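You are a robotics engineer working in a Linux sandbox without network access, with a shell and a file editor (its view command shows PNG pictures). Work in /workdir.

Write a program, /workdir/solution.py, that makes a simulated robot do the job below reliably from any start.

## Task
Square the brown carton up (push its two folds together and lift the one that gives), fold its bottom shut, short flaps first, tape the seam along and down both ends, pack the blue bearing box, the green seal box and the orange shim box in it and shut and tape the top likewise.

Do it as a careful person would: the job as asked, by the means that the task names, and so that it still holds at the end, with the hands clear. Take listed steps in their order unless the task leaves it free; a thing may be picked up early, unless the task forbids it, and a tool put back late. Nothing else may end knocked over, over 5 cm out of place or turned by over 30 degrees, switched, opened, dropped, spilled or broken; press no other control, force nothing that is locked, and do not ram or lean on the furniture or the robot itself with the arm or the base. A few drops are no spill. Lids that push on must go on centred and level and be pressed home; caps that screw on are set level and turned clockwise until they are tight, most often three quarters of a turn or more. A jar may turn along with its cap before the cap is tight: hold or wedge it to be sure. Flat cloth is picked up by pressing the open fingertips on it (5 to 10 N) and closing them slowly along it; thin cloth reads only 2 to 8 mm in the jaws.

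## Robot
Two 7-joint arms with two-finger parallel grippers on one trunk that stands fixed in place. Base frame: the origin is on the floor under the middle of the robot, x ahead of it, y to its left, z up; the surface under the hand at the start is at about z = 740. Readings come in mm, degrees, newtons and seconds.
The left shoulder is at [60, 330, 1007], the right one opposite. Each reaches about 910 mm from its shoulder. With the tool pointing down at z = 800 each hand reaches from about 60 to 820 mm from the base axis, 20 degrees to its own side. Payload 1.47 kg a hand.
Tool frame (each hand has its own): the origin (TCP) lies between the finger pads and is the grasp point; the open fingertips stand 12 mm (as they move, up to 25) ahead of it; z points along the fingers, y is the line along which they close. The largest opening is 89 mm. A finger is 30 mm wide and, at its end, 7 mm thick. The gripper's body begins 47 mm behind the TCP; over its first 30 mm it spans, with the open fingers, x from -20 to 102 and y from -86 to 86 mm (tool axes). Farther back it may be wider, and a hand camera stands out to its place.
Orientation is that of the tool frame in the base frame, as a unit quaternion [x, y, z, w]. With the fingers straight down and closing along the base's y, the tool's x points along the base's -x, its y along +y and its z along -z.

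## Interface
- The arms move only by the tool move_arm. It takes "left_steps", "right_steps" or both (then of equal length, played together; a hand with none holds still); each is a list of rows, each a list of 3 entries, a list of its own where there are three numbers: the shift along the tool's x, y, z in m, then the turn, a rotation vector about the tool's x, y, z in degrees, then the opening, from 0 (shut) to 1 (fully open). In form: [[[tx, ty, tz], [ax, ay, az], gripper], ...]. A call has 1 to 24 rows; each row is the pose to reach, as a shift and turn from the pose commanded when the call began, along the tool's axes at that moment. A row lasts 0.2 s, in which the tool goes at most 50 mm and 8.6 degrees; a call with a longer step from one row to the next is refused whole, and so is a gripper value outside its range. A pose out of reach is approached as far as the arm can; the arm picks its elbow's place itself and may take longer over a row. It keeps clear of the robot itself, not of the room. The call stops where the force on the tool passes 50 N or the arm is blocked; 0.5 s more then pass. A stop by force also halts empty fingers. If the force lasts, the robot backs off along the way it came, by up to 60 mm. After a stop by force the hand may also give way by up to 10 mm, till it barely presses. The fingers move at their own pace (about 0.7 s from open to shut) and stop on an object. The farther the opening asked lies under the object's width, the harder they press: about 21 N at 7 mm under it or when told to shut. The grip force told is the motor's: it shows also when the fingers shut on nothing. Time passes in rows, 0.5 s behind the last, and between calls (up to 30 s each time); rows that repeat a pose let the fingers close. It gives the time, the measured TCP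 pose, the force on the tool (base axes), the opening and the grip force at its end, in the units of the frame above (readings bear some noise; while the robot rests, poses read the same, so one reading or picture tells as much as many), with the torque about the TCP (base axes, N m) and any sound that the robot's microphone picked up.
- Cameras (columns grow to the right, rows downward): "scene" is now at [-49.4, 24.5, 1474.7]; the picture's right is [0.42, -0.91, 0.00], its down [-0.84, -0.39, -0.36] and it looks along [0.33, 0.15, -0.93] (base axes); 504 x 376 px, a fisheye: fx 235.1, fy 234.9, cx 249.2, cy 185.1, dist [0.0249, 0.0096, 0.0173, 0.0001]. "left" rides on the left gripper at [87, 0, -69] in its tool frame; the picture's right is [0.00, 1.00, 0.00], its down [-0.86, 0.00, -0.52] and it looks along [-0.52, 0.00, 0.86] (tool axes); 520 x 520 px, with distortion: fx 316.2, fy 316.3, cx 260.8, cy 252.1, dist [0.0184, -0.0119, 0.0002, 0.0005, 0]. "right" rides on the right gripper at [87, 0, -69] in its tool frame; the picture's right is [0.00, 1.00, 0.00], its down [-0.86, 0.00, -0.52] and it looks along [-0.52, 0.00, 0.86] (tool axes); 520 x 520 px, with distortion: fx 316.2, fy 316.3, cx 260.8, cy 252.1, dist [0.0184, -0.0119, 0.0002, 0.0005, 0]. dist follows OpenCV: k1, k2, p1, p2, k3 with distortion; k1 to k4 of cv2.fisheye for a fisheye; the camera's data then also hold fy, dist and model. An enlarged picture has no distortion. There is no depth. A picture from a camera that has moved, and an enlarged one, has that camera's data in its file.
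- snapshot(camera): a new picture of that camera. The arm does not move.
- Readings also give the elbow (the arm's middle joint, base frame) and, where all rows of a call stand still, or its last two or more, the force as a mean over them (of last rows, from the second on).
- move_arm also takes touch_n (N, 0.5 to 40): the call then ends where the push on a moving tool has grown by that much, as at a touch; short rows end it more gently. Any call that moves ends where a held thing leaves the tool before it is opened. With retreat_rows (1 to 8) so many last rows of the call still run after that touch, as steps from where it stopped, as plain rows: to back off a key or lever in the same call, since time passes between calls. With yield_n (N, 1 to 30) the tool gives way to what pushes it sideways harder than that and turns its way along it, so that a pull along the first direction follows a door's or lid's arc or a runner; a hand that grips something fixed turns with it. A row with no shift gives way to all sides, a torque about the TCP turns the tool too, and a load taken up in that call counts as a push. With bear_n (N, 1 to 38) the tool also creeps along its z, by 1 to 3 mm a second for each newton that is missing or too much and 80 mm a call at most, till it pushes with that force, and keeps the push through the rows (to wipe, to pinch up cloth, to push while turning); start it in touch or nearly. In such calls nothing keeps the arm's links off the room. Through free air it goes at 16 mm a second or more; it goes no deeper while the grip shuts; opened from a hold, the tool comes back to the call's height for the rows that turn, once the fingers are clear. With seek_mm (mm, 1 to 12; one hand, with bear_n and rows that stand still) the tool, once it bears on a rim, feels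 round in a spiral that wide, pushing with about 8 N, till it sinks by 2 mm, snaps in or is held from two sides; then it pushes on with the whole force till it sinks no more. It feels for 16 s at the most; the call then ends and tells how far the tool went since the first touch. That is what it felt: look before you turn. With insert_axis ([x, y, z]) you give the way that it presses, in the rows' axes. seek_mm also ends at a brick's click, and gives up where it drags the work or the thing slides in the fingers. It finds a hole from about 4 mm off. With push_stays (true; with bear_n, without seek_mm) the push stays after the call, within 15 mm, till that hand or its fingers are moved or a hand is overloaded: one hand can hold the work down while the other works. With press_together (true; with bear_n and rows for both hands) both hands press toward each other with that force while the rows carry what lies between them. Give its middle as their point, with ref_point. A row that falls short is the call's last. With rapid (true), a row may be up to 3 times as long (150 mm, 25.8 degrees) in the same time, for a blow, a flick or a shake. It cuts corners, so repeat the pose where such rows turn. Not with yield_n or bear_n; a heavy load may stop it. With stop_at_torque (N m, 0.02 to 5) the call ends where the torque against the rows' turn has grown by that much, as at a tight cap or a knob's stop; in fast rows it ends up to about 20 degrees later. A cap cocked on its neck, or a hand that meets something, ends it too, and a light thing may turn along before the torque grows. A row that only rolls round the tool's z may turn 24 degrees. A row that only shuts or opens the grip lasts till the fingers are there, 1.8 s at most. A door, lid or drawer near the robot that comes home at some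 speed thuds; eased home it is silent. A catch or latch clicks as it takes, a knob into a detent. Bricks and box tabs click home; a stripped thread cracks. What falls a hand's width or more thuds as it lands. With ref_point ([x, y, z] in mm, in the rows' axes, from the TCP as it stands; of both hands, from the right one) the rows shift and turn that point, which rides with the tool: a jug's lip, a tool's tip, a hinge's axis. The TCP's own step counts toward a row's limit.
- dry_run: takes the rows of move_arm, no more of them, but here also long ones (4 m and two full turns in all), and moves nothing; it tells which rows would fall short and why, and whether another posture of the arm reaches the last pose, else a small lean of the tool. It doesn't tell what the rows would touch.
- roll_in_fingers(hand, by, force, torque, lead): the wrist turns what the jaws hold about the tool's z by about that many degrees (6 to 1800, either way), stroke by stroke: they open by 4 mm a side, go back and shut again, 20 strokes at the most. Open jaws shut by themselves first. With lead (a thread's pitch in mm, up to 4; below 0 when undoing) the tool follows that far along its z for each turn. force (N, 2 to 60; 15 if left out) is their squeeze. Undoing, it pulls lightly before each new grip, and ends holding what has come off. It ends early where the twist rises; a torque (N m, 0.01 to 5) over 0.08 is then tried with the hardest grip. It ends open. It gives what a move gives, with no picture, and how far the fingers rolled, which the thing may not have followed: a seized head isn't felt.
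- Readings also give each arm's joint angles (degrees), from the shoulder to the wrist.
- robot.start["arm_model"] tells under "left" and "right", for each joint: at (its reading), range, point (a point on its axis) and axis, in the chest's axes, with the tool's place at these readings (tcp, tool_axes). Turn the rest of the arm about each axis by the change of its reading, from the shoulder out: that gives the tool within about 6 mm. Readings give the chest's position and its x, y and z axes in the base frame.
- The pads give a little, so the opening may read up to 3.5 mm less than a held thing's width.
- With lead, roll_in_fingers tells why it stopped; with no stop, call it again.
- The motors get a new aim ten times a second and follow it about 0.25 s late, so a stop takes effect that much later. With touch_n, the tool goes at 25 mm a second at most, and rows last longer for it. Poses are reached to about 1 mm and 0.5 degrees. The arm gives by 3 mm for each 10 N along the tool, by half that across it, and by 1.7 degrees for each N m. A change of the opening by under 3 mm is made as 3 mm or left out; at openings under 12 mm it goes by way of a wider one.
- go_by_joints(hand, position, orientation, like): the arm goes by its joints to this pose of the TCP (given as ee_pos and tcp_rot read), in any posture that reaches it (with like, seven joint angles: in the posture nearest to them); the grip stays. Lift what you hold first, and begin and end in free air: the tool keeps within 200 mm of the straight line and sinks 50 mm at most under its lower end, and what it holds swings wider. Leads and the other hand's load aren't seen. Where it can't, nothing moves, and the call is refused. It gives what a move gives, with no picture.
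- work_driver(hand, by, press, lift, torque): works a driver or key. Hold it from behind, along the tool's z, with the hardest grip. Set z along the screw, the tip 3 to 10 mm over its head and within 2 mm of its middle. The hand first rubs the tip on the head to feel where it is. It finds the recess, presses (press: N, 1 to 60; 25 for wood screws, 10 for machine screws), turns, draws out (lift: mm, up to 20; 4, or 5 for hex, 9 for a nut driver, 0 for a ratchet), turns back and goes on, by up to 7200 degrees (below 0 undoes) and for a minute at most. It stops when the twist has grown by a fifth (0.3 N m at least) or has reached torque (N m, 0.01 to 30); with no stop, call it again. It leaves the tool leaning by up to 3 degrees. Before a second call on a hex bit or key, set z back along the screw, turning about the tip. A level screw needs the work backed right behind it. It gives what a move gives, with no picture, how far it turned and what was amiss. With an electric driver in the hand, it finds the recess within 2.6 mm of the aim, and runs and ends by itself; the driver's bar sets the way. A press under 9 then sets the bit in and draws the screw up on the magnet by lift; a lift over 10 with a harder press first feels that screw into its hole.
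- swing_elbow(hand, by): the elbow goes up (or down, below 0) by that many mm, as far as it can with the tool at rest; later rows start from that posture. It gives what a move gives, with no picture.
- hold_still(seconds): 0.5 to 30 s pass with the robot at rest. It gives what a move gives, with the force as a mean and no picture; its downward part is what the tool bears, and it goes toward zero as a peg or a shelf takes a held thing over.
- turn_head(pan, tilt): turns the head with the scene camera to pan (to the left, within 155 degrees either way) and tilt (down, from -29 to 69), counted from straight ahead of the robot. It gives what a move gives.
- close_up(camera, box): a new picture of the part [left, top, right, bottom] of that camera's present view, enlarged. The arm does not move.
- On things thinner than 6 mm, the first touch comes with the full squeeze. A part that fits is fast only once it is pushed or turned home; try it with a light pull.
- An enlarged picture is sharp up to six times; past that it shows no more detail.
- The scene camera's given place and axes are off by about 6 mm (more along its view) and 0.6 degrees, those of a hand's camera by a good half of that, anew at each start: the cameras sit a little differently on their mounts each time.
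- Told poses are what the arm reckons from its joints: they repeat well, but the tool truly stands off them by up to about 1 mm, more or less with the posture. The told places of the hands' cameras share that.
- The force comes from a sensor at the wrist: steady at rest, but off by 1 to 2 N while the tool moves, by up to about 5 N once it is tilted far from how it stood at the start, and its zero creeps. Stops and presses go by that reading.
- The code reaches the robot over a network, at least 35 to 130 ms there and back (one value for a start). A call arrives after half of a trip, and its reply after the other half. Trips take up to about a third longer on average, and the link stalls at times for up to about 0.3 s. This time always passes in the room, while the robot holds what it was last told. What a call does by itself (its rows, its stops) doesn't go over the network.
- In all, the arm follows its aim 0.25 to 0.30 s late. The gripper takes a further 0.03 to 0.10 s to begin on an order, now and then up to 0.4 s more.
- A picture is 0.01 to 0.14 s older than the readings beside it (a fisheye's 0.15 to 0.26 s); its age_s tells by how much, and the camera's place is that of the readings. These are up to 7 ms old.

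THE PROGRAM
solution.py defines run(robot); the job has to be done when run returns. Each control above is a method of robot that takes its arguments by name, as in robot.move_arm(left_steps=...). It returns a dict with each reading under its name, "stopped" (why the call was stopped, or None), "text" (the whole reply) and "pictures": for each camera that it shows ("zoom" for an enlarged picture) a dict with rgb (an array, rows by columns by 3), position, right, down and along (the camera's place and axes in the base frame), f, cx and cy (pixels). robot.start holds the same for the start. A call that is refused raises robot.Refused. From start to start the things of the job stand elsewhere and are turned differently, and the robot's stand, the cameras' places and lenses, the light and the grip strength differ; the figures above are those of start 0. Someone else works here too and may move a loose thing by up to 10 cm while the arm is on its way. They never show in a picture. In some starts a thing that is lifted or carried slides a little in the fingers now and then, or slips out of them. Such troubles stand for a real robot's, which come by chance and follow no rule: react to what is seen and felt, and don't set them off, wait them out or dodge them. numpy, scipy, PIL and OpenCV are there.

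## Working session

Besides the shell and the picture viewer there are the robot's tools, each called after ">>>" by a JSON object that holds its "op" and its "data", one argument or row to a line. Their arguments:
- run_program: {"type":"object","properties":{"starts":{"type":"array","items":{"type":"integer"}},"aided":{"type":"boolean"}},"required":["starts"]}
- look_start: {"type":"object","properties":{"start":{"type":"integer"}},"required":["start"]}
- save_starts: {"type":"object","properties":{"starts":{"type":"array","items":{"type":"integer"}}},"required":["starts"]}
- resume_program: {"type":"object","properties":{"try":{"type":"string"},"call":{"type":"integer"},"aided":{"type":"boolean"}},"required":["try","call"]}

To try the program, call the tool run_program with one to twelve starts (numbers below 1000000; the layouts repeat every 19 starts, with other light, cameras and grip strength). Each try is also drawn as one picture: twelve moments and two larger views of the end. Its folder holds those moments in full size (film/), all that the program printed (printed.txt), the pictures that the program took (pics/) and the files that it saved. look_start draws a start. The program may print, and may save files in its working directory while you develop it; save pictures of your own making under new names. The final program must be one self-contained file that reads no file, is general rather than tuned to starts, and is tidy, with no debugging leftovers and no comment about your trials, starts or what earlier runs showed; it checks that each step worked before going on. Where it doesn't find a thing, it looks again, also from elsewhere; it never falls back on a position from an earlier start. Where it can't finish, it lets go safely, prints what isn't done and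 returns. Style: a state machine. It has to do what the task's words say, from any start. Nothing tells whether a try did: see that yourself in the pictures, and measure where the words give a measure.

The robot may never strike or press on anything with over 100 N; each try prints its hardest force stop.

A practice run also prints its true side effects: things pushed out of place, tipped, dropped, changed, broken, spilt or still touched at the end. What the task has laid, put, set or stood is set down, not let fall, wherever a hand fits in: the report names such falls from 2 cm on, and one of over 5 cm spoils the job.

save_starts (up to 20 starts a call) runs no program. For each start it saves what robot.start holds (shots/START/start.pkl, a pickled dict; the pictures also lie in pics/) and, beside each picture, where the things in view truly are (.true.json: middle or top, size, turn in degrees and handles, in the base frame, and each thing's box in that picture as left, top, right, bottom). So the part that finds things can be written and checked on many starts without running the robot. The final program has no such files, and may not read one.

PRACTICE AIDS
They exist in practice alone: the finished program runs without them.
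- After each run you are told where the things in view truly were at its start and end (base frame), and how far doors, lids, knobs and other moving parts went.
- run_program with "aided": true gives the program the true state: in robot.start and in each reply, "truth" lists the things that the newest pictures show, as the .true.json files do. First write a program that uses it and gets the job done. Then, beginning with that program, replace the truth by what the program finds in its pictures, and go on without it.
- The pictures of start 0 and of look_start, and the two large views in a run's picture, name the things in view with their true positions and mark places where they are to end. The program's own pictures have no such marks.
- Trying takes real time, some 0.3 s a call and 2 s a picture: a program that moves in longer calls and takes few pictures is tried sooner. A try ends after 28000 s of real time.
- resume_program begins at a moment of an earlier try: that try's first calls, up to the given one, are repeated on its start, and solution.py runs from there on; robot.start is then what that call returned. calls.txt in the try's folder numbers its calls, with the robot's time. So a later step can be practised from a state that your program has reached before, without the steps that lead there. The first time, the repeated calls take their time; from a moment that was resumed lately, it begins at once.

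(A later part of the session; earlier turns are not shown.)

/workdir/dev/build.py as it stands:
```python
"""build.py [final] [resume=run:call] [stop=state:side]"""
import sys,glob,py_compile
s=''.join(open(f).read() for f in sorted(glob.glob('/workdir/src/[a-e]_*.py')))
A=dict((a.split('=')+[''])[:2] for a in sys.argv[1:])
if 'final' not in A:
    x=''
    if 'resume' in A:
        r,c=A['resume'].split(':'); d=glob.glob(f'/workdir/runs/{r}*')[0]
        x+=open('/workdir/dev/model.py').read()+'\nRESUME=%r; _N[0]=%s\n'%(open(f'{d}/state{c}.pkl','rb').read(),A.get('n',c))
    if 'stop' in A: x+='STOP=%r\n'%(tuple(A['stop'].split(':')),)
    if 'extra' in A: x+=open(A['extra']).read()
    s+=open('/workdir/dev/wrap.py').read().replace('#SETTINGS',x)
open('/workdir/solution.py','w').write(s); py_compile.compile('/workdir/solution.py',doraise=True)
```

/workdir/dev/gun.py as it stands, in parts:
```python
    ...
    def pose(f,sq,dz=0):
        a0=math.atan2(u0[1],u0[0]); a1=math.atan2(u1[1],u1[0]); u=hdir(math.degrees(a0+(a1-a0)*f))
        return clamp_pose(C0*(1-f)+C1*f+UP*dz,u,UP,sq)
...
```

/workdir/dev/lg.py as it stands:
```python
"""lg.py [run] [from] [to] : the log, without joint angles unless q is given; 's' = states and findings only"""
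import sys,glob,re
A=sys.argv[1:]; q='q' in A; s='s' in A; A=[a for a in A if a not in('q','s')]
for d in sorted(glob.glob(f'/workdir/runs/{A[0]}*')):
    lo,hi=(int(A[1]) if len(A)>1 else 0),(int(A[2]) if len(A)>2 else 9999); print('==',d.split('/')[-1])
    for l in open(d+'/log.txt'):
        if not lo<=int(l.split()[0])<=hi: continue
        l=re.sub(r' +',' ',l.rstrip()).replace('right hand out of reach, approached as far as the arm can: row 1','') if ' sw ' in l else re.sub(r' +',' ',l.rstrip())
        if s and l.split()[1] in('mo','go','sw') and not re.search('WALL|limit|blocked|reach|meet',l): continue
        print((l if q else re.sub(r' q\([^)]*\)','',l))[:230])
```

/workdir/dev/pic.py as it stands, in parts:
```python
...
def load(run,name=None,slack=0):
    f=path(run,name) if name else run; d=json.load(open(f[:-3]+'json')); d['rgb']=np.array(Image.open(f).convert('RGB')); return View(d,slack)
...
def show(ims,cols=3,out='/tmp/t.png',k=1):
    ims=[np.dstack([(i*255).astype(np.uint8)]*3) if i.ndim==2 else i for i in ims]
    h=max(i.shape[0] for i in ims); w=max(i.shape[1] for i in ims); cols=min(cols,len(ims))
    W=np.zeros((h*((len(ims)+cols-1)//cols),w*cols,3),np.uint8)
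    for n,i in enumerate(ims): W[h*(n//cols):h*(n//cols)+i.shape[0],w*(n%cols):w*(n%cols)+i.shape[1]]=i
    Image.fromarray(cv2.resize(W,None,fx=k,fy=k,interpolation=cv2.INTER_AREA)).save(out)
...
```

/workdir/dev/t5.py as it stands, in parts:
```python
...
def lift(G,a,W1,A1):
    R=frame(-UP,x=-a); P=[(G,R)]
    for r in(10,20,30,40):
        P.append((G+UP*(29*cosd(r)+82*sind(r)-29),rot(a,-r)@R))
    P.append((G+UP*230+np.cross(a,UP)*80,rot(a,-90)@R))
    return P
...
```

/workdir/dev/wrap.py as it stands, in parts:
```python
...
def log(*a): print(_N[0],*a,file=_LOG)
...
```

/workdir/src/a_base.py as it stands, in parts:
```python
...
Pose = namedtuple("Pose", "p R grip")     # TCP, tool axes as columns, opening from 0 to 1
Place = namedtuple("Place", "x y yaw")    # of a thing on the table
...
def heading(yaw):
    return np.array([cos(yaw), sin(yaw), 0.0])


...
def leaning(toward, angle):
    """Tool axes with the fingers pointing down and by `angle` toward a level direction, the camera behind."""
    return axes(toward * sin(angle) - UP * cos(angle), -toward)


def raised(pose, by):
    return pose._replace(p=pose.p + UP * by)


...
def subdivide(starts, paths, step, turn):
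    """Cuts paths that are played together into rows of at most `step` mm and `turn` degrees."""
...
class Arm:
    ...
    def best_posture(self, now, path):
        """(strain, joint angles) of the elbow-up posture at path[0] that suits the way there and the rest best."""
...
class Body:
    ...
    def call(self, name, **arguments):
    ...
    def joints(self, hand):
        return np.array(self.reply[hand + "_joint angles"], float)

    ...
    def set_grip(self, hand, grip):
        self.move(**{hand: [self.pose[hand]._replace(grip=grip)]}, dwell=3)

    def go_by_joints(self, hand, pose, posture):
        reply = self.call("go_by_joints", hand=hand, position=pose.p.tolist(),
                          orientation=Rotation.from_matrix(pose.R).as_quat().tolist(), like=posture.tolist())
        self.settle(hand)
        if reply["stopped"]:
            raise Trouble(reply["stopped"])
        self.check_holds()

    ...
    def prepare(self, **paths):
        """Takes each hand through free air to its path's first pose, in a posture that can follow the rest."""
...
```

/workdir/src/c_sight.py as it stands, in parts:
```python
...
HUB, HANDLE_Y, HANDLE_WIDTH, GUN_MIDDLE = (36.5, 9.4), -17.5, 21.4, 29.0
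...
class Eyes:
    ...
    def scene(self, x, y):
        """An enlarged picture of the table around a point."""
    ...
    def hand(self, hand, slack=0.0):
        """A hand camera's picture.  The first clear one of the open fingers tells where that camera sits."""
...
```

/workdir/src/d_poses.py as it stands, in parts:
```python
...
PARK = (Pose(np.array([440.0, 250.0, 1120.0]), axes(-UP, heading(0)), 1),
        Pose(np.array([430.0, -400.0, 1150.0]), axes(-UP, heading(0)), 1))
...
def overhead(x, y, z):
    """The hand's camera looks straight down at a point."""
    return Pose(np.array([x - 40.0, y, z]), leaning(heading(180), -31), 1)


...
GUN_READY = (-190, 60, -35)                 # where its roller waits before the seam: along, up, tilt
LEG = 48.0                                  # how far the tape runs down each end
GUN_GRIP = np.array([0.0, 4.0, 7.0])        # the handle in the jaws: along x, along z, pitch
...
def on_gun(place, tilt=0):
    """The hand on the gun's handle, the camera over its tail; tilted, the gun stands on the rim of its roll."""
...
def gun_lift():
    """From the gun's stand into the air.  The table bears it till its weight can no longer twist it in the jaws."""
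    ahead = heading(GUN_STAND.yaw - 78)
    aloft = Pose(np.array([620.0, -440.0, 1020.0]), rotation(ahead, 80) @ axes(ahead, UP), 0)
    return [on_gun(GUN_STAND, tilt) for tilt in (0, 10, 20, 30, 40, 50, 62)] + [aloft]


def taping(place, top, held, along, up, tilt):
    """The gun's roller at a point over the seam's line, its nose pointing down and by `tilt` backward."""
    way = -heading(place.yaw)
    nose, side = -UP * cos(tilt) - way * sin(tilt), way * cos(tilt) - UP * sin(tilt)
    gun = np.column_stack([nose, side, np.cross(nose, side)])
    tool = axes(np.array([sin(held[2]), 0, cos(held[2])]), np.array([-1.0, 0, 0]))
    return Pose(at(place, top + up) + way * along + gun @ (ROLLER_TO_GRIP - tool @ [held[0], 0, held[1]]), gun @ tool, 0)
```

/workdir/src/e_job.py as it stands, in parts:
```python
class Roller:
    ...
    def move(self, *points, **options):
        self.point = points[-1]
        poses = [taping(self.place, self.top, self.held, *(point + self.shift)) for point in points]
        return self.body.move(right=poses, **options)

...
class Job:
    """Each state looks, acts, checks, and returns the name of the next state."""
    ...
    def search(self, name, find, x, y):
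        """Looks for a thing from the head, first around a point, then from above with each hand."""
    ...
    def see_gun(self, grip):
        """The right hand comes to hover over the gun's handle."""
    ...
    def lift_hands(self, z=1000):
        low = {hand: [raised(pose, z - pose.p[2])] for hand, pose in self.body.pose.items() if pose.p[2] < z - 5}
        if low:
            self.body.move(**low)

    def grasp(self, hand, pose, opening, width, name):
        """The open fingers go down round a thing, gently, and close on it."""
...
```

```bash
cd /workdir && cat > /tmp/j.py <<'E'
import re,glob,sys
for d in sorted(glob.glob('/workdir/runs/04[58]*')):
    on=False; print('==',d.split('/')[-1]); L=open(d+'/log.txt').read().split('\n')
    for i,l in enumerate(L):
        if ' STATE ' in l:
            on='lay_gun' in l
            if on: print(l, '| before:', re.search(r'q\([^)]*\)',L[i-1]).group(0)); continue
        if on and re.search(r' (mo|sw) r',l): print('    ',re.sub(r' +',' ',l)[:95])
E
python3 /tmp/j.py | awk '/==|STATE/{print; n=0; next} {n++; if(n==2||n==3||n==5||n==7) print}' | cut -c1-100 | head -130
```

```text
== 045_start0
192 STATE lay_gun_down bottom 388.4 | before: q(47,27,33,126,54,-75,-68)
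     195 mo r(660,-319,1104) F(0,-1,-4) w22 q(8,26,-36,110,-66,-73,86) 
     196 sw r(660,-320,1104) F(0,-2,-4) w22 q(-5,23,-21,110,-69,-68,83) right hand out of reach, app
     198 mo r(584,-528,773) F(0,-1,-2) w22 q(-44,34,24,108,-9,40,102) 
     200 mo r(583,-528,987) F(0,-1,0) w45 q(-45,17,25,94,0,69,99) 
377 STATE lay_gun_down top 814.4 | before: q(71,36,5,126,54,-74,-53)
     380 mo r(654,-320,1028) F(0,-2,-4) w22 q(1,32,-27,116,-60,-76,71) 
     381 sw r(655,-319,1028) F(0,-2,-5) w22 q(-9,30,-15,117,-62,-71,69) right hand out of reach, app
     383 mo r(584,-527,774) F(1,-1,-1) w22 q(-38,33,16,108,-2,40,98) 
     385 mo r(584,-527,988) F(1,-1,0) w45 q(-37,16,16,94,3,69,98) 
== 045_start3
152 STATE lay_gun_down bottom 316.5 | before: q(43,30,37,126,51,-79,-69)
     155 mo r(657,-314,1102) F(0,-1,-3) w22 q(-4,23,-21,114,-65,-68,78) 
     156 sw r(658,-314,1102) F(0,0,-3) w22 q(-4,23,-21,114,-65,-68,80) right hand out of reach, appr
     158 mo r(585,-527,773) F(1,1,-2) w22 q(-44,34,23,108,-9,40,102) 
     160 mo r(584,-527,988) F(0,0,0) w45 q(-44,17,24,94,0,69,99) 
338 STATE lay_gun_down top 732.4 | before: q(59,39,19,124,51,-80,-58)
     341 mo r(649,-318,1022) F(0,0,-3) w22 q(-12,29,-11,120,-60,-71,65) 
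     342 sw r(649,-317,1021) F(0,-1,-4) w22 q(-12,29,-11,120,-61,-71,65) right hand out of reach, ap
     344 mo r(583,-528,773) F(1,0,-3) w22 q(-36,33,15,108,-2,39,98) 
     346 mo r(583,-528,987) F(0,0,0) w45 q(-36,16,15,94,3,69,97) 
== 048_start1
149 STATE lay_gun_down bottom 305.5 | before: q(45,30,36,125,52,-78,-70)
     152 mo r(654,-311,1105) F(0,0,-4) w22 q(-1,22,-23,115,-64,-69,78) 
     153 sw r(653,-310,1104) F(0,0,-4) w22 q(-1,22,-23,115,-64,-68,79) right hand out of reach, appr
     155 mo r(585,-527,774) F(1,-1,-2) w22 q(-43,34,23,108,-9,40,103) 
     157 mo r(584,-526,988) F(1,0,0) w45 q(-46,17,27,94,-1,69,100) 
334 STATE lay_gun_down top 711.1 | before: q(75,37,1,127,51,-74,-48)
     337 mo r(655,-314,1023) F(1,0,-4) w22 q(3,34,-28,118,-56,-78,69) 
     338 sw r(655,-314,1023) F(0,0,-4) w22 q(-4,32,-19,119,-57,-75,67) right hand out of reach, appr
     340 mo r(585,-526,774) F(1,0,-3) w22 q(-41,34,20,108,-6,40,101) 
     342 mo r(584,-527,987) F(1,0,-1) w45 q(-42,17,21,94,1,69,98) 
== 048_start10
170 STATE lay_gun_down bottom 339.4 | before: q(44,30,37,125,51,-79,-69)
     173 mo r(654,-312,1104) F(4,-4,-2) w22 q(-2,22,-22,115,-65,-69,78) 
     174 sw r(655,-312,1102) F(4,-4,-2) w22 q(-2,22,-22,115,-65,-68,79) right hand out of reach, app
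     176 mo r(585,-526,774) F(1,0,-3) w22 q(-44,34,24,108,-10,40,103) 
     178 mo r(585,-526,987) F(0,0,0) w45 q(-45,17,26,94,-1,69,100) 
348 STATE lay_gun_down top 746.6 | before: q(68,36,8,126,51,-76,-51)
     351 mo r(652,-317,1028) F(3,-5,-4) w22 q(-1,31,-23,119,-58,-75,68) 
     352 sw r(653,-316,1029) F(3,-4,-3) w22 q(-15,29,-7,120,-60,-69,64) right hand out of reach, app
     354 mo r(584,-528,774) F(0,0,-2) w22 q(-32,32,10,108,2,40,95) 
     356 mo r(584,-528,988) F(0,0,0) w45 q(-31,16,9,94,4,69,96) 
== 048_start11
158 STATE lay_gun_down bottom 338.8 | before: q(49,28,30,125,53,-76,-67)
     162 mo r(658,-311,1101) F(0,0,-4) w22 q(2,23,-27,114,-63,-70,79) 
     163 sw r(658,-310,1101) F(0,0,-4) w22 q(2,23,-27,114,-63,-70,80) right hand out of reach, appro
     165 mo r(587,-526,773) F(0,0,-1) w22 q(-46,35,25,107,-11,41,104) 
     167 mo r(587,-526,986) F(0,0,-1) w45 q(-49,19,31,93,-3,69,101) 
342 STATE lay_gun_down top 742.3 | before: q(63,36,13,127,50,-78,-54)
     345 mo r(656,-318,1030) F(0,1,-4) w22 q(-7,30,-16,118,-60,-72,67) 
     346 sw r(656,-318,1030) F(0,1,-4) w22 q(-7,30,-16,118,-59,-73,67) right hand out of reach, appr
     348 mo r(585,-528,773) F(0,1,-4) w22 q(-39,33,18,108,-5,40,100) 
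     350 mo r(584,-527,987) F(0,1,-1) w45 q(-39,17,18,94,2,69,98) 
== 048_start2
177 STATE lay_gun_down bottom 363.0 | before: q(53,26,26,128,52,-75,-65)
     181 mo r(658,-316,1101) F(-1,0,-4) w22 q(5,25,-32,113,-63,-72,81) 
     182 sw r(657,-315,1101) F(-1,0,-4) w22 q(-4,23,-20,114,-65,-69,79) right hand out of reach, app
     184 mo r(584,-526,776) F(0,0,-2) w22 q(-43,34,22,108,-8,40,102) 
     186 mo r(583,-527,989) F(0,1,0) w45 q(-47,17,27,94,-1,69,100) 
366 STATE lay_gun_down top 797.6 | before: q(59,38,19,125,50,-80,-57)
     369 mo r(654,-317,1022) F(0,1,-4) w22 q(-12,30,-11,118,-62,-71,66) 
     370 sw r(654,-318,1023) F(-1,1,-4) w22 q(-12,30,-11,118,-62,-71,67) right hand out of reach, ap
     372 mo r(584,-527,774) F(0,1,-2) w22 q(-36,32,14,108,0,40,96) 
     374 mo r(584,-527,989) F(0,1,0) w45 q(-35,16,14,93,3,70,97) 
== 048_start4
148 STATE lay_gun_down bottom 316.5 | before: q(-57,-33,130,130,63,-48,-46)
     151 mo r(653,-315,1105) F(-1,-2,-6) w22 q(-89,65,104,132,34,-9,-60) 
     152 sw r(653,-314,1104) F(-1,-2,-5) w22 q(-120,6,111,125,107,45,-94) right hand out of reach, a
     154 mo r(585,-527,776) F(-1,-1,3) w22 q(-48,87,88,56,100,-85,-53) 
     156 mo r(584,-526,926) F(0,0,0) w45 q(-34,71,71,27,122,-96,-67) right hand out of reach, approa
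== 048_start5
172 STATE lay_gun_down bottom 346.3 | before: q(44,29,37,127,51,-79,-68)
     175 mo r(656,-313,1100) F(0,0,-4) w22 q(-2,23,-23,114,-65,-69,79) 
     176 sw r(656,-312,1100) F(0,0,-4) w22 q(-2,23,-23,114,-65,-69,79) right hand out of reach, appr
     178 mo r(584,-527,773) F(0,0,-3) w22 q(-45,35,24,107,-10,40,103) 
     180 mo r(585,-526,987) F(0,0,0) w45 q(-48,18,30,93,-2,70,100) 
353 STATE lay_gun_down top 747.9 | before: q(68,36,9,127,50,-76,-51)
     356 mo r(655,-313,1027) F(0,0,-4) w22 q(-1,32,-22,118,-58,-75,68) 
     357 sw r(655,-313,1027) F(0,0,-4) w22 q(-16,29,-6,119,-61,-69,64) right hand out of reach, appr
     359 mo r(584,-526,773) F(0,0,-4) w22 q(-32,32,10,108,2,40,95) 
     361 mo r(584,-526,988) F(0,0,0) w45 q(-31,16,9,94,5,70,96) 
== 048_start6
163 STATE lay_gun_down bottom 334.3 | before: q(46,29,36,124,54,-77,-70)
     167 mo r(658,-314,1102) F(0,0,-5) w22 q(3,24,-29,112,-66,-70,83) 
     168 sw r(658,-315,1102) F(0,0,-4) w22 q(-19,22,-4,113,-70,-63,79) right hand out of reach, appr
     170 mo r(585,-527,772) F(0,0,-1) w22 q(-33,32,11,108,3,39,94) 
     172 mo r(584,-527,987) F(0,0,-1) w45 q(-32,16,10,94,5,69,96) 
349 STATE lay_gun_down top 749.2 | before: q(74,36,2,126,54,-73,-50)
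     352 mo r(656,-317,1022) F(0,0,-5) w22 q(2,33,-28,116,-59,-77,72) 
     353 sw r(656,-318,1023) F(0,0,-5) w22 q(-5,32,-20,117,-60,-74,70) right hand out of reach, appr
     355 mo r(584,-526,774) F(1,0,-1) w22 q(-41,33,20,108,-5,40,100) 
     357 mo r(584,-527,987) F(0,0,0) w45 q(-40,17,20,94,1,69,98) 
== 048_start7
156 STATE lay_gun_down bottom 323.7 | before: q(58,27,21,126,54,-73,-64)
     159 mo r(654,-307,1100) F(0,0,-4) w22 q(11,26,-38,114,-61,-74,82) 
     160 sw r(654,-308,1099) F(0,0,-4) w22 q(-1,22,-23,116,-64,-69,79) right hand out of reach, appr
     162 mo r(582,-525,773) F(0,0,-4) w22 q(-46,34,25,108,-10,40,104) 
     164 mo r(583,-527,986) F(0,0,0) w45 q(-49,18,30,94,-2,69,101) 
336 STATE lay_gun_down top 731.2 | before: q(71,36,5,126,52,-75,-50)
     339 mo r(651,-313,1029) F(0,0,-3) w22 q(1,31,-25,119,-56,-76,69) 
     340 sw r(652,-313,1028) F(0,1,-4) w22 q(-10,29,-12,120,-59,-72,65) right hand out of reach, app
== 048_start8
162 STATE lay_gun_down bottom 326.6 | before: q(-61,-33,132,132,58,-51,-41)
     165 mo r(655,-315,1098) F(-1,1,-2) w22 q(-88,68,101,134,16,-14,-46) 
     166 sw r(655,-315,1098) F(-1,1,-2) w22 q(-76,40,66,120,-77,-36,59) right hand out of reach, app
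     168 mo r(585,-526,774) F(1,0,-1) w22 q(-44,74,61,54,128,-73,-60) 
     170 mo r(584,-526,926) F(0,0,0) w45 q(-34,70,66,27,127,-95,-68) right hand out of reach, approa
== 048_start9
161 STATE lay_gun_down bottom 334.3 | before: q(66,24,11,128,55,-70,-60)
     164 mo r(655,-318,1103) F(0,-1,-4) w22 q(18,30,-49,112,-59,-78,86) 
     165 sw r(655,-317,1103) F(0,-1,-4) w22 q(1,23,-27,114,-64,-70,80) right hand out of reach, appr
     167 mo r(584,-528,774) F(0,0,-1) w22 q(-46,35,26,108,-11,40,103) 
     169 mo r(583,-528,987) F(0,0,0) w45 q(-49,18,30,94,-2,69,101) 
340 STATE lay_gun_down top 737.1 | before: q(57,38,20,126,48,-81,-56)
     343 mo r(654,-311,1029) F(0,-1,-5) w22 q(-12,29,-9,119,-60,-70,65) 
     344 sw r(655,-310,1029) F(1,-1,-4) w22 q(-12,29,-9,119,-60,-70,65) right hand out of reach, app
     346 mo r(585,-527,773) F(0,0,-3) w22 q(-33,32,12,108,1,39,96) 
     348 mo r(585,-526,987) F(0,0,-1) w45 q(-33,16,11,94,4,69,96) 
```

```bash
cd /workdir && python3 dev/lg.py 048_start9 q | awk '/STATE pack/{n++} n>=3' | head -30 | cut -c1-200; python3 dev/lg.py 048_start7 334 346 q | cut -c1-200
```

```text
238 STATE pack top 495.9
239 mo l(489,186,938) F(0,1,0) w89 q(16,-4,-6,129,24,54,88) r(499,-242,938) F(0,0,0) w89 q(26,-3,-23,127,23,58,79)
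241 see (494,-28,-89) -> pack (495,-29,-89) 0.62 0.49 0.31 C(495,-31,790) -90/90 bB90 fB90 lB89 lW89 rB89
242 mo l(490,185,985) F(0,1,0) w89 q(16,-7,-6,124,22,61,91) r(499,-242,984) F(0,0,0) w89 q(25,-6,-22,122,20,64,83)
243 mo r(430,-399,1150) F(0,0,0) w89 q(30,-21,-30,104,-11,94,0)
244 go l(385,236,985) F(0,1,0) w89 q(6,-27,9,139,4,67,-95)
245 mo l(385,237,890) F(0,1,0) w89 q(6,-20,9,150,4,50,-95)
246 find blue (387,248,-15) ((56, 56, 36),) (387,248,758,-105,0)
247 mo l(384,237,828) F(0,1,0) w67 q(6,-11,10,155,3,36,-91)
248 mo l(384,237,783) F(0,1,0) w67 q(6,-3,11,156,1,26,-90)
249 mo l(384,237,783) F(0,1,0) w56 q(6,-3,11,156,1,26,-90)
250 mo l(384,238,881) F(0,1,0) w49 q(7,-19,9,151,4,48,-92) stopped in row 4 (left hand): the held thing left the tool; the comman
251 mo l(513,-47,965) F(0,1,1) w49 q(23,24,21,86,-9,70,-95)
252 mo l(512,-47,872) F(0,1,0) w49 q(23,29,20,95,-12,57,-94)
253 mo l(512,-47,783) F(0,1,0) w49 q(24,37,18,98,-15,47,-91)
254 mo l(512,-47,783) F(0,1,0) w57 q(24,37,18,98,-15,47,-91)
255 mo l(512,-47,985) F(0,1,0) w57 q(22,24,23,84,-10,74,-95)
255 STATE pack top 534.9
255 STATE fold_short top 534.9
256 go l(490,185,938) F(0,1,0) w57 q(12,-4,-1,129,25,54,87)
257 mo l(490,184,938) F(0,1,0) w89 q(12,-4,-1,129,24,53,88) r(500,-242,937) F(1,0,0) w89 q(25,-2,-22,126,23,58,79)
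259 see (495,-29,-89) -> pack (495,-30,-89) 0.62 0.50 0.29 C(495,-31,790) -90/90 bB90 fB90 lB89 lW89 rB89
260 mo l(492,184,938) F(0,1,0) w89 q(12,-3,-1,128,25,54,87) r(498,-243,939) F(0,0,0) w89 q(25,-3,-22,127,22,57,80)
261 mo l(492,126,915) F(0,1,0) w26 q(15,1,2,129,33,48,86) r(496,-185,914) F(1,0,0) w27 q(27,0,-18,129,32,52,78)
262 mo l(493,44,879) F(-1,2,3) w27 q(23,11,6,122,21,41,104) r(496,-104,879) F(1,-1,3) w27 q(34,7,-12,126,26,43,93)
263 mo l(494,45,824) F(1,-1,4) w26 q(30,19,2,119,4,40,120) r(496,-102,826) F(0,5,6) w27 q(43,15,-17,124,13,40,106)
265 mo l(493,49,885) F(0,1,0) w26 q(22,9,6,123,22,41,103) r(495,-108,884) F(0,0,0) w27 q(36,6,-15,126,26,44,92)
266 mo l(493,49,955) F(0,0,0) w26 q(22,4,6,118,19,52,107) r(495,-109,955) F(0,0,0) w27 q(36,0,-16,121,20,54,98)
266 STATE fold_long top 583.4
267 mo l(490,183,938) F(0,1,0) w89 q(13,-4,-2,128,24,54,87) r(496,-243,938) F(0,0,0) w88 q(26,-4,-24,128,22,57,80)
== 048_start7
334 mo r(363,189,931) F(-3,6,-2) w22 q(80,47,2,113,59,-76,-75) rip
335 mo r(363,188,913) F(-3,5,-3) w22 q(80,49,2,112,59,-77,-73) snap, rip
336 mo r(391,142,957) F(-2,4,-4) w22 q(71,36,5,126,52,-75,-50) rip, snap
336 STATE lay_gun_down top 731.2
337 mo r(372,176,957) F(0,0,-3) w22 q(75,40,6,118,57,-75,-56)
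338 mo l(506,211,955) F(0,0,0) w44 q(21,11,-18,106,24,81,45)
339 mo r(651,-313,1029) F(0,0,-3) w22 q(1,31,-25,119,-56,-76,69)
340 sw r(652,-313,1028) F(0,1,-4) w22 q(-10,29,-12,120,-59,-72,65) 
341 mo r(641,-356,1027) F(0,1,1) w0 q(-11,27,-8,133,-36,-76,64) stopped in row 4 (right hand): the held thing left the tool; the comma
341 TROUBLE what the right hand held has slipped out
342 mo l(518,225,991) F(0,0,0) w44 q(20,12,-19,100,24,87,45)
343 mo l(518,224,999) F(0,0,0) w44 q(19,11,-19,99,24,88,46)
343 STATE turn_to_gun top 745.1
344 go l(390,156,938) F(0,0,0) w44 q(9,-28,14,153,28,42,122)
344 TROUBLE the right arm has no posture for the way
345 mo l(383,168,976) F(0,0,0) w44 q(7,-34,12,150,26,51,123)
346 mo l(383,168,1001) F(0,0,0) w44 q(7,-35,12,147,25,55,124)
346 STATE turn_to_gun top 750.0
346 TROUBLE the right arm has no posture for the way
346 STATE turn_to_gun top 750.0
346 TROUBLE the right arm has no posture for the way
346 STATE turn_to_gun top 750.0
346 TROUBLE the right arm has no posture for the way
346 STATE turn_to_gun top 750.0
346 TROUBLE the right arm has no posture for the way
346 STATE turn_to_gun top 750.0
346 TROUBLE the right arm has no posture for the way
346 STATE return_gun top 750.0
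```

```bash
cd /workdir && ls runs/048_start7/film runs/048_start7/pics | tail -32 | tr '\n' ' '; cat runs/048_start7/printed.txt | tail -8; grep -h "red tape" runs/048_start7/log.txt | head -3; for r in runs/04[58]*; do echo -n "$r: "; awk '/STATE lift_gun/{on=1} /STATE tape/{on=0; print ""} on&&/ sw r/{match($0,/q\([^)]*\)/); printf "%s ", substr($0,RSTART,RLENGTH)}' $r/log.txt | tr '\n' '|'; echo; done
```

```text
262_right.json 262_right.png 267_left.json 267_left.png 278_left.json 278_left.png 279_right.json 279_right.png 284_left.json 284_left.png 298_left.json 298_left.png 299_right.json 299_right.png 308_left.json 308_left.png 309_right.json 309_right.png 320_left.json 320_left.png 321_right.json 321_right.png 332_left.json 332_left.png 333_right.json 333_right.png 340_right.json 340_right.png 344_right.json 344_right.png 350_right.json 350_right.png return_gun: the right arm has no posture for the way
return_gun: the right arm has no posture for the way
return_gun: the right arm has no posture for the way
return_gun: the right arm has no posture for the way
return_gun: the right arm has no posture for the way
return_gun: the right arm has no posture for the way
return_gun: the right arm has no posture for the way
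Not done: the tape gun is not back in its place.
5   find red tape (601,-491,9)  (591,-488,769,9,0)
15   find red tape (591,-488,8)  (591,-488,769,9,0)
23   find red tape (589,-482,60)  (590,-482,769,60,0)
runs/045_start0: q(-13,32,-11,107,20,42,83) q(-47,23,30,117,-71,-55,70) |q(-10,33,-14,107,22,42,82) q(-36,29,17,122,-63,-61,58) |
runs/045_start3: q(-8,33,-15,107,23,42,82) q(-50,23,33,118,-71,-53,70) |q(-10,33,-14,107,22,42,82) q(-42,29,24,124,-63,-60,55) |
runs/048_start1: q(-14,32,-9,108,18,41,85) q(-42,21,24,117,-70,-56,71) |q(-10,33,-14,107,22,42,82) q(-41,30,24,122,-64,-59,56) |
runs/048_start10: q(-25,32,3,108,8,40,92) q(-25,19,5,117,-68,-61,74) |q(-10,33,-14,107,22,42,82) q(-36,28,18,123,-62,-62,57) |
runs/048_start11: q(-18,32,-4,108,14,40,88) q(-35,21,15,116,-70,-58,74) |q(-11,33,-12,107,21,42,83) q(-25,28,5,121,-62,-65,62) |
runs/048_start2: q(-11,33,-12,107,20,42,83) q(-38,21,19,116,-71,-57,73) |q(-11,32,-13,107,21,42,82) q(-40,30,22,122,-64,-60,57) |
runs/048_start4: q(-15,32,-8,108,17,41,85) q(-44,22,26,117,-71,-56,71) |
runs/048_start5: q(-15,32,-8,107,18,42,85) q(-45,22,27,118,-71,-55,71) |q(-10,33,-14,107,22,42,82) q(-36,29,17,121,-64,-61,59) |
runs/048_start6: q(-15,32,-9,107,17,41,85) q(-42,22,24,116,-71,-56,72) |q(-11,33,-13,107,21,42,83) q(-37,29,19,121,-64,-60,59) |
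runs/048_start7: q(-14,32,-10,108,18,41,84) q(-42,22,24,116,-71,-56,72) |q(-11,33,-13,107,21,41,83) q(-36,29,17,122,-64,-62,58) |
runs/048_start8: q(-15,32,-8,107,18,41,84) q(-44,22,26,118,-70,-56,71) |
runs/048_start9: q(-15,32,-8,107,18,41,84) q(-45,21,26,118,-70,-55,71) |q(-11,33,-13,107,21,42,82) q(-36,29,18,121,-64,-61,58) |
```

View /workdir/runs/048_start7/film.png

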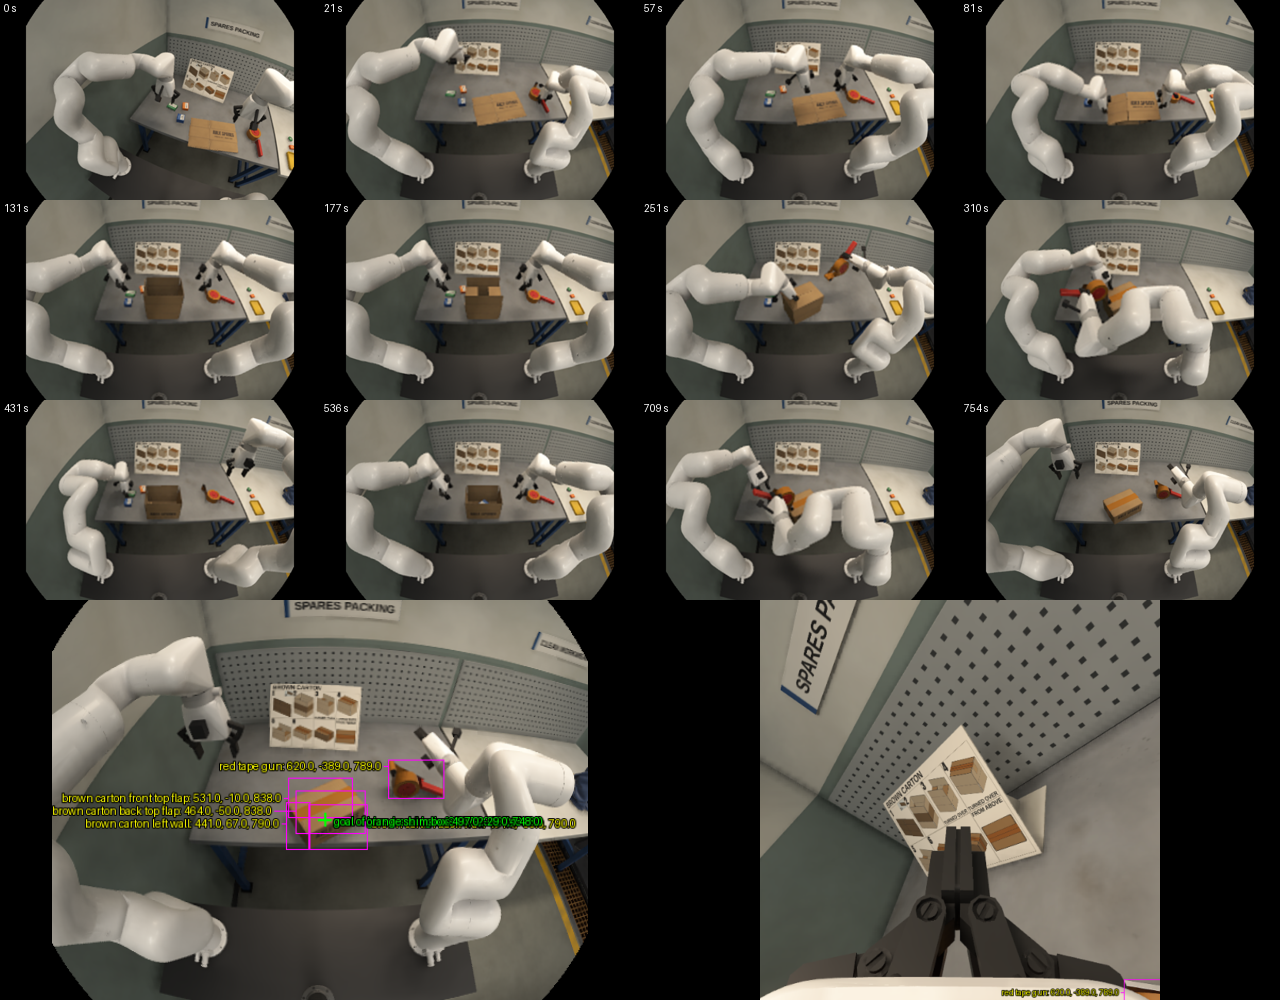

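```bash
cd /workdir && ls runs/048_start7/film; tail -5 runs/048_start7/calls.txt; cat dev/gun.py | head -40; python3 - <<'E'
from PIL import Image
import glob
f=sorted(glob.glob('/workdir/runs/048_start7/film/*.png'))
print(f)
E
```

```text
00_0s.png
01_21s.png
02_57s.png
03_81s.png
04_131s.png
05_177s.png
06_251s.png
07_310s.png
08_431s.png
09_536s.png
10_709s.png
11_754s.png
344 747.5 s go_by_joints
345 749.1 s move_arm
346 750.0 s move_arm
347 753.3 s go_by_joints
348 754.3 s move_arm
GX=-47; PSI=25
GRIP_R=frame([sind(PSI),0,cosd(PSI)],x=[1,0,0]); GRIP_P=np.array([GX-141,19-52,0.])-GRIP_R[:,2]*5
def gun_axes(t,phi):
    a=-UP*cosd(phi)-t*sind(phi); l=t*cosd(phi)-UP*sind(phi)
    return np.column_stack([a,l,np.cross(a,l)])
def hand_for(c,A): return c+A@GRIP_P,A@GRIP_R
def gun_pose(c,t,phi): return hand_for(c,gun_axes(t,phi))
def roller(b):
    p,R=b.meas('right'); A=R@GRIP_R.T
    return p-A@GRIP_P,A
def gunstate(b,snap=False):
    if snap: b.snap('scene')
    t=b.truth().get('red tape gun'); p,R=roller(b)
    if not t: return
    c=R.T@(np.array(t['centre'])-p)+[141,52,0]; h=R.T@(np.array(t['handles'][0])-p)+[141,52,0]; d=c-h
    print('  gun off',np.round(c),'psi %.1f spin %.1f'%(math.degrees(math.atan2(d[2],d[0])),math.degrees(math.atan2(d[1],d[0]))+11.5),b.r['right_wrist_force'],b.r['right_moment'],b.r['right_width'])
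def pick_gun(b,O,a):
    l=np.cross(a,UP); A=np.column_stack([a,l,-UP]); G,R=hand_for(O+a*141+l*52,A)
    b.move(right=[(G+UP*200,frame(-UP,x=l))])
    b.move(right=[(G-R[:,2]*60,R,0.6)],hold=1)
    b.move(right=[(G,)],step=15,hold=1)
    b.move(right=[(G,None,0)],hold=3); b.holding=True
    W=G-R[:,2]*200
    path=[]
    for r in np.linspace(0,90,7)[1:]:
        Rr=rot(a,r)@R
        path.append((W+UP*(25 if r<20 else 30)+a*r+Rr[:,2]*200,Rr))
    b.move(right=path,step=48,astep=8)
    b.move(right=[(b.P['right']+UP*120,rot(-l,90)@b.R['right'])])
def hold_flaps(b,C,t,x=55,deep=6):
    R=frame(lean(-t,25),x=t); c=C+t*x
    b.move(left=[on_face(c,UP,R,0.75,90),on_face(c,UP,R,0.75,50)])
    b.move(left=[on_face(c,UP,R,0.75,30),on_face(c,UP,R,0.65,15),on_face(c,UP,R,0.55,3),on_face(c,UP,R,0.55,-deep)],step=4,hold=2)
def shift(b,C0,C1,u0,u1,sq=4):
    def pose(f,sq,dz=0):
        a0=math.atan2(u0[1],u0[0]); a1=math.atan2(u1[1],u1[0]); u=hdir(math.degrees(a0+(a1-a0)*f))
        return clamp_pose(C0*(1-f)+C1*f+UP*dz,u,UP,sq)
    both(b,[pose(0,-40,130),pose(0,-25)])
    both(b,[pose(0,-8)],step=10); both(b,[pose(0,sq)],step=2,hold=2); say(b,'clamped')
    both(b,[pose(f,sq,6) for f in np.linspace(0,1,7)]+[pose(1,sq)],step=12,hold=1); say(b,'shifted'); joints(b)
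['/workdir/runs/048_start7/film/00_0s.png', '/workdir/runs/048_start7/film/01_21s.png', '/workdir/runs/048_start7/film/02_57s.png', '/workdir/runs/048_start7/film/03_81s.png', '/workdir/runs/048_start7/film/04_131s.png', '/workdir/runs/048_start7/film/05_177s.png', '/workdir/runs/048_start7/film/06_251s.png', '/workdir/runs/048_start7/film/07_310s.png', '/workdir/runs/048_start7/film/08_431s.png', '/workdir/runs/048_start7/film/09_536s.png', '/workdir/runs/048_start7/film/10_709s.png', '/workdir/runs/048_start7/film/11_754s.png']
```

```bash
cd /workdir && python3 - <<'E'
exec(open('dev/pic.py').read())
import glob
fs=sorted(glob.glob('/workdir/runs/048_start7/pics/*right.png'))
print([f.split('/')[-1] for f in fs])
a=np.array(Image.open('/workdir/runs/048_start7/film/11_754s.png').convert('RGB')); b=np.array(Image.open('/workdir/runs/048_start7/film/06_251s.png').convert('RGB'))
print(a.shape)
def crop(a,x,y,r=50): return cv2.resize(a[y-r:y+r,x-r:x+r],(520,520),interpolation=cv2.INTER_CUBIC)
show([load(fs[2]).rgb,load(fs[3]).rgb,crop(a,340,165),crop(b,325,112)],cols=2)
E
```

```text
['000_right.png', '014_right.png', '017_right.png', '027_right.png', '047_right.png', '061_right.png', '082_right.png', '098_right.png', '110_right.png', '123_right.png', '136_right.png', '141_right.png', '146_right.png', '153_right.png', '202_right.png', '216_right.png', '229_right.png', '242_right.png', '262_right.png', '279_right.png', '299_right.png', '309_right.png', '321_right.png', '333_right.png', '340_right.png', '344_right.png', '350_right.png']
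(400, 640, 3)
```

View /tmp/t.png

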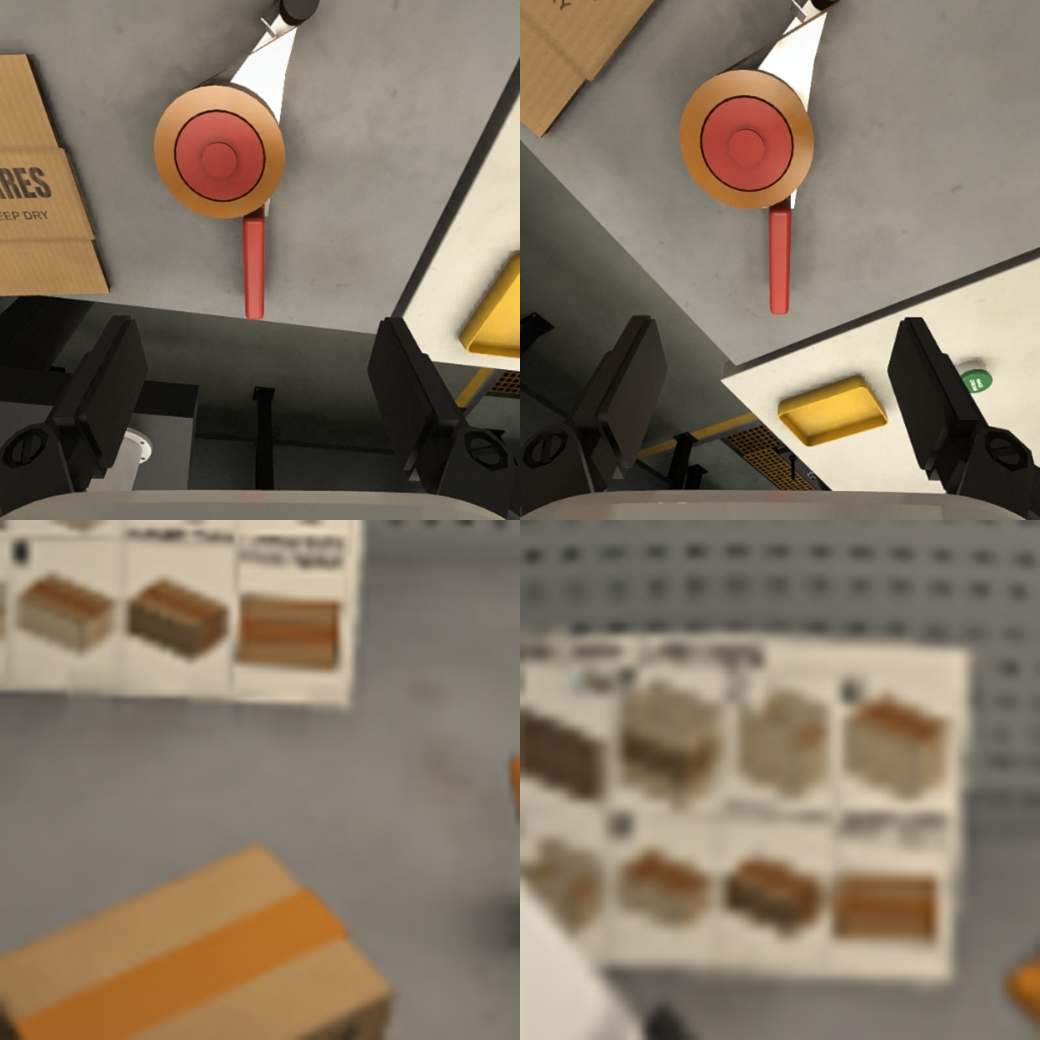

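```bash
cd /workdir && cp -r src /tmp/src_048 && cat > /tmp/x_drop.py <<'E'
def _clear(self):
    body=self.body; lift=gun_lift()
    k=int(abs(body.robot.start['right_ee_pos'][0]*7+body.robot.start['left_ee_pos'][1]*3))%1000/1000
    place=Place(495,-28,-60)
    self.lift_hands(); body.prepare(left=[PARK[0]])
    found=self.see_gun(on_gun)
    self.grasp("right", on_gun(found), 0.5, HANDLE_WIDTH, "tape gun")
    body.move(right=lift[:1], step=20, turn=6)
    top=914 if int(k*100)%2 else 840
    rows=subdivide([body.pose['right']],[lift[1:]+[taping(place,top,GUN_GRIP,*GUN_READY),taping(place,top,GUN_GRIP,-150,-LEG,-40)]],45,8)[0]
    n=10+int(k*(len(rows)-10))
    log('DROP',n,len(rows),top)
    body.holds['right']=False
    body.move(right=rows[:n+1])
    body.set_grip('right',0.5)
    body.call('hold_still',seconds=2)
    body.move(right=[raised(body.pose['right'],max(0,1100-body.pose['right'].p[2]))])
    q=body.arms['right'].best_posture(body.joints('right'),[PARK[1]])[1]
    body.go_by_joints('right',PARK[1],q); body.set_grip('right',1)
    self.eyes.scene(600,-400)
    t=_T['red tape gun']; log('TRUTH',t)
    x,y=t['centre'][:2]
    body.prepare(right=[overhead(x,y,1000)]); self.eyes.hand('right')
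    body.prepare(right=[Pose(np.array([x-170,y,900.]),leaning(heading(0),15),1)]); self.eyes.hand('right')
    return 'done'
Job.clear=_clear
E
python3 dev/build.py extra=/tmp/x_drop.py
```

```text
(no output)
```

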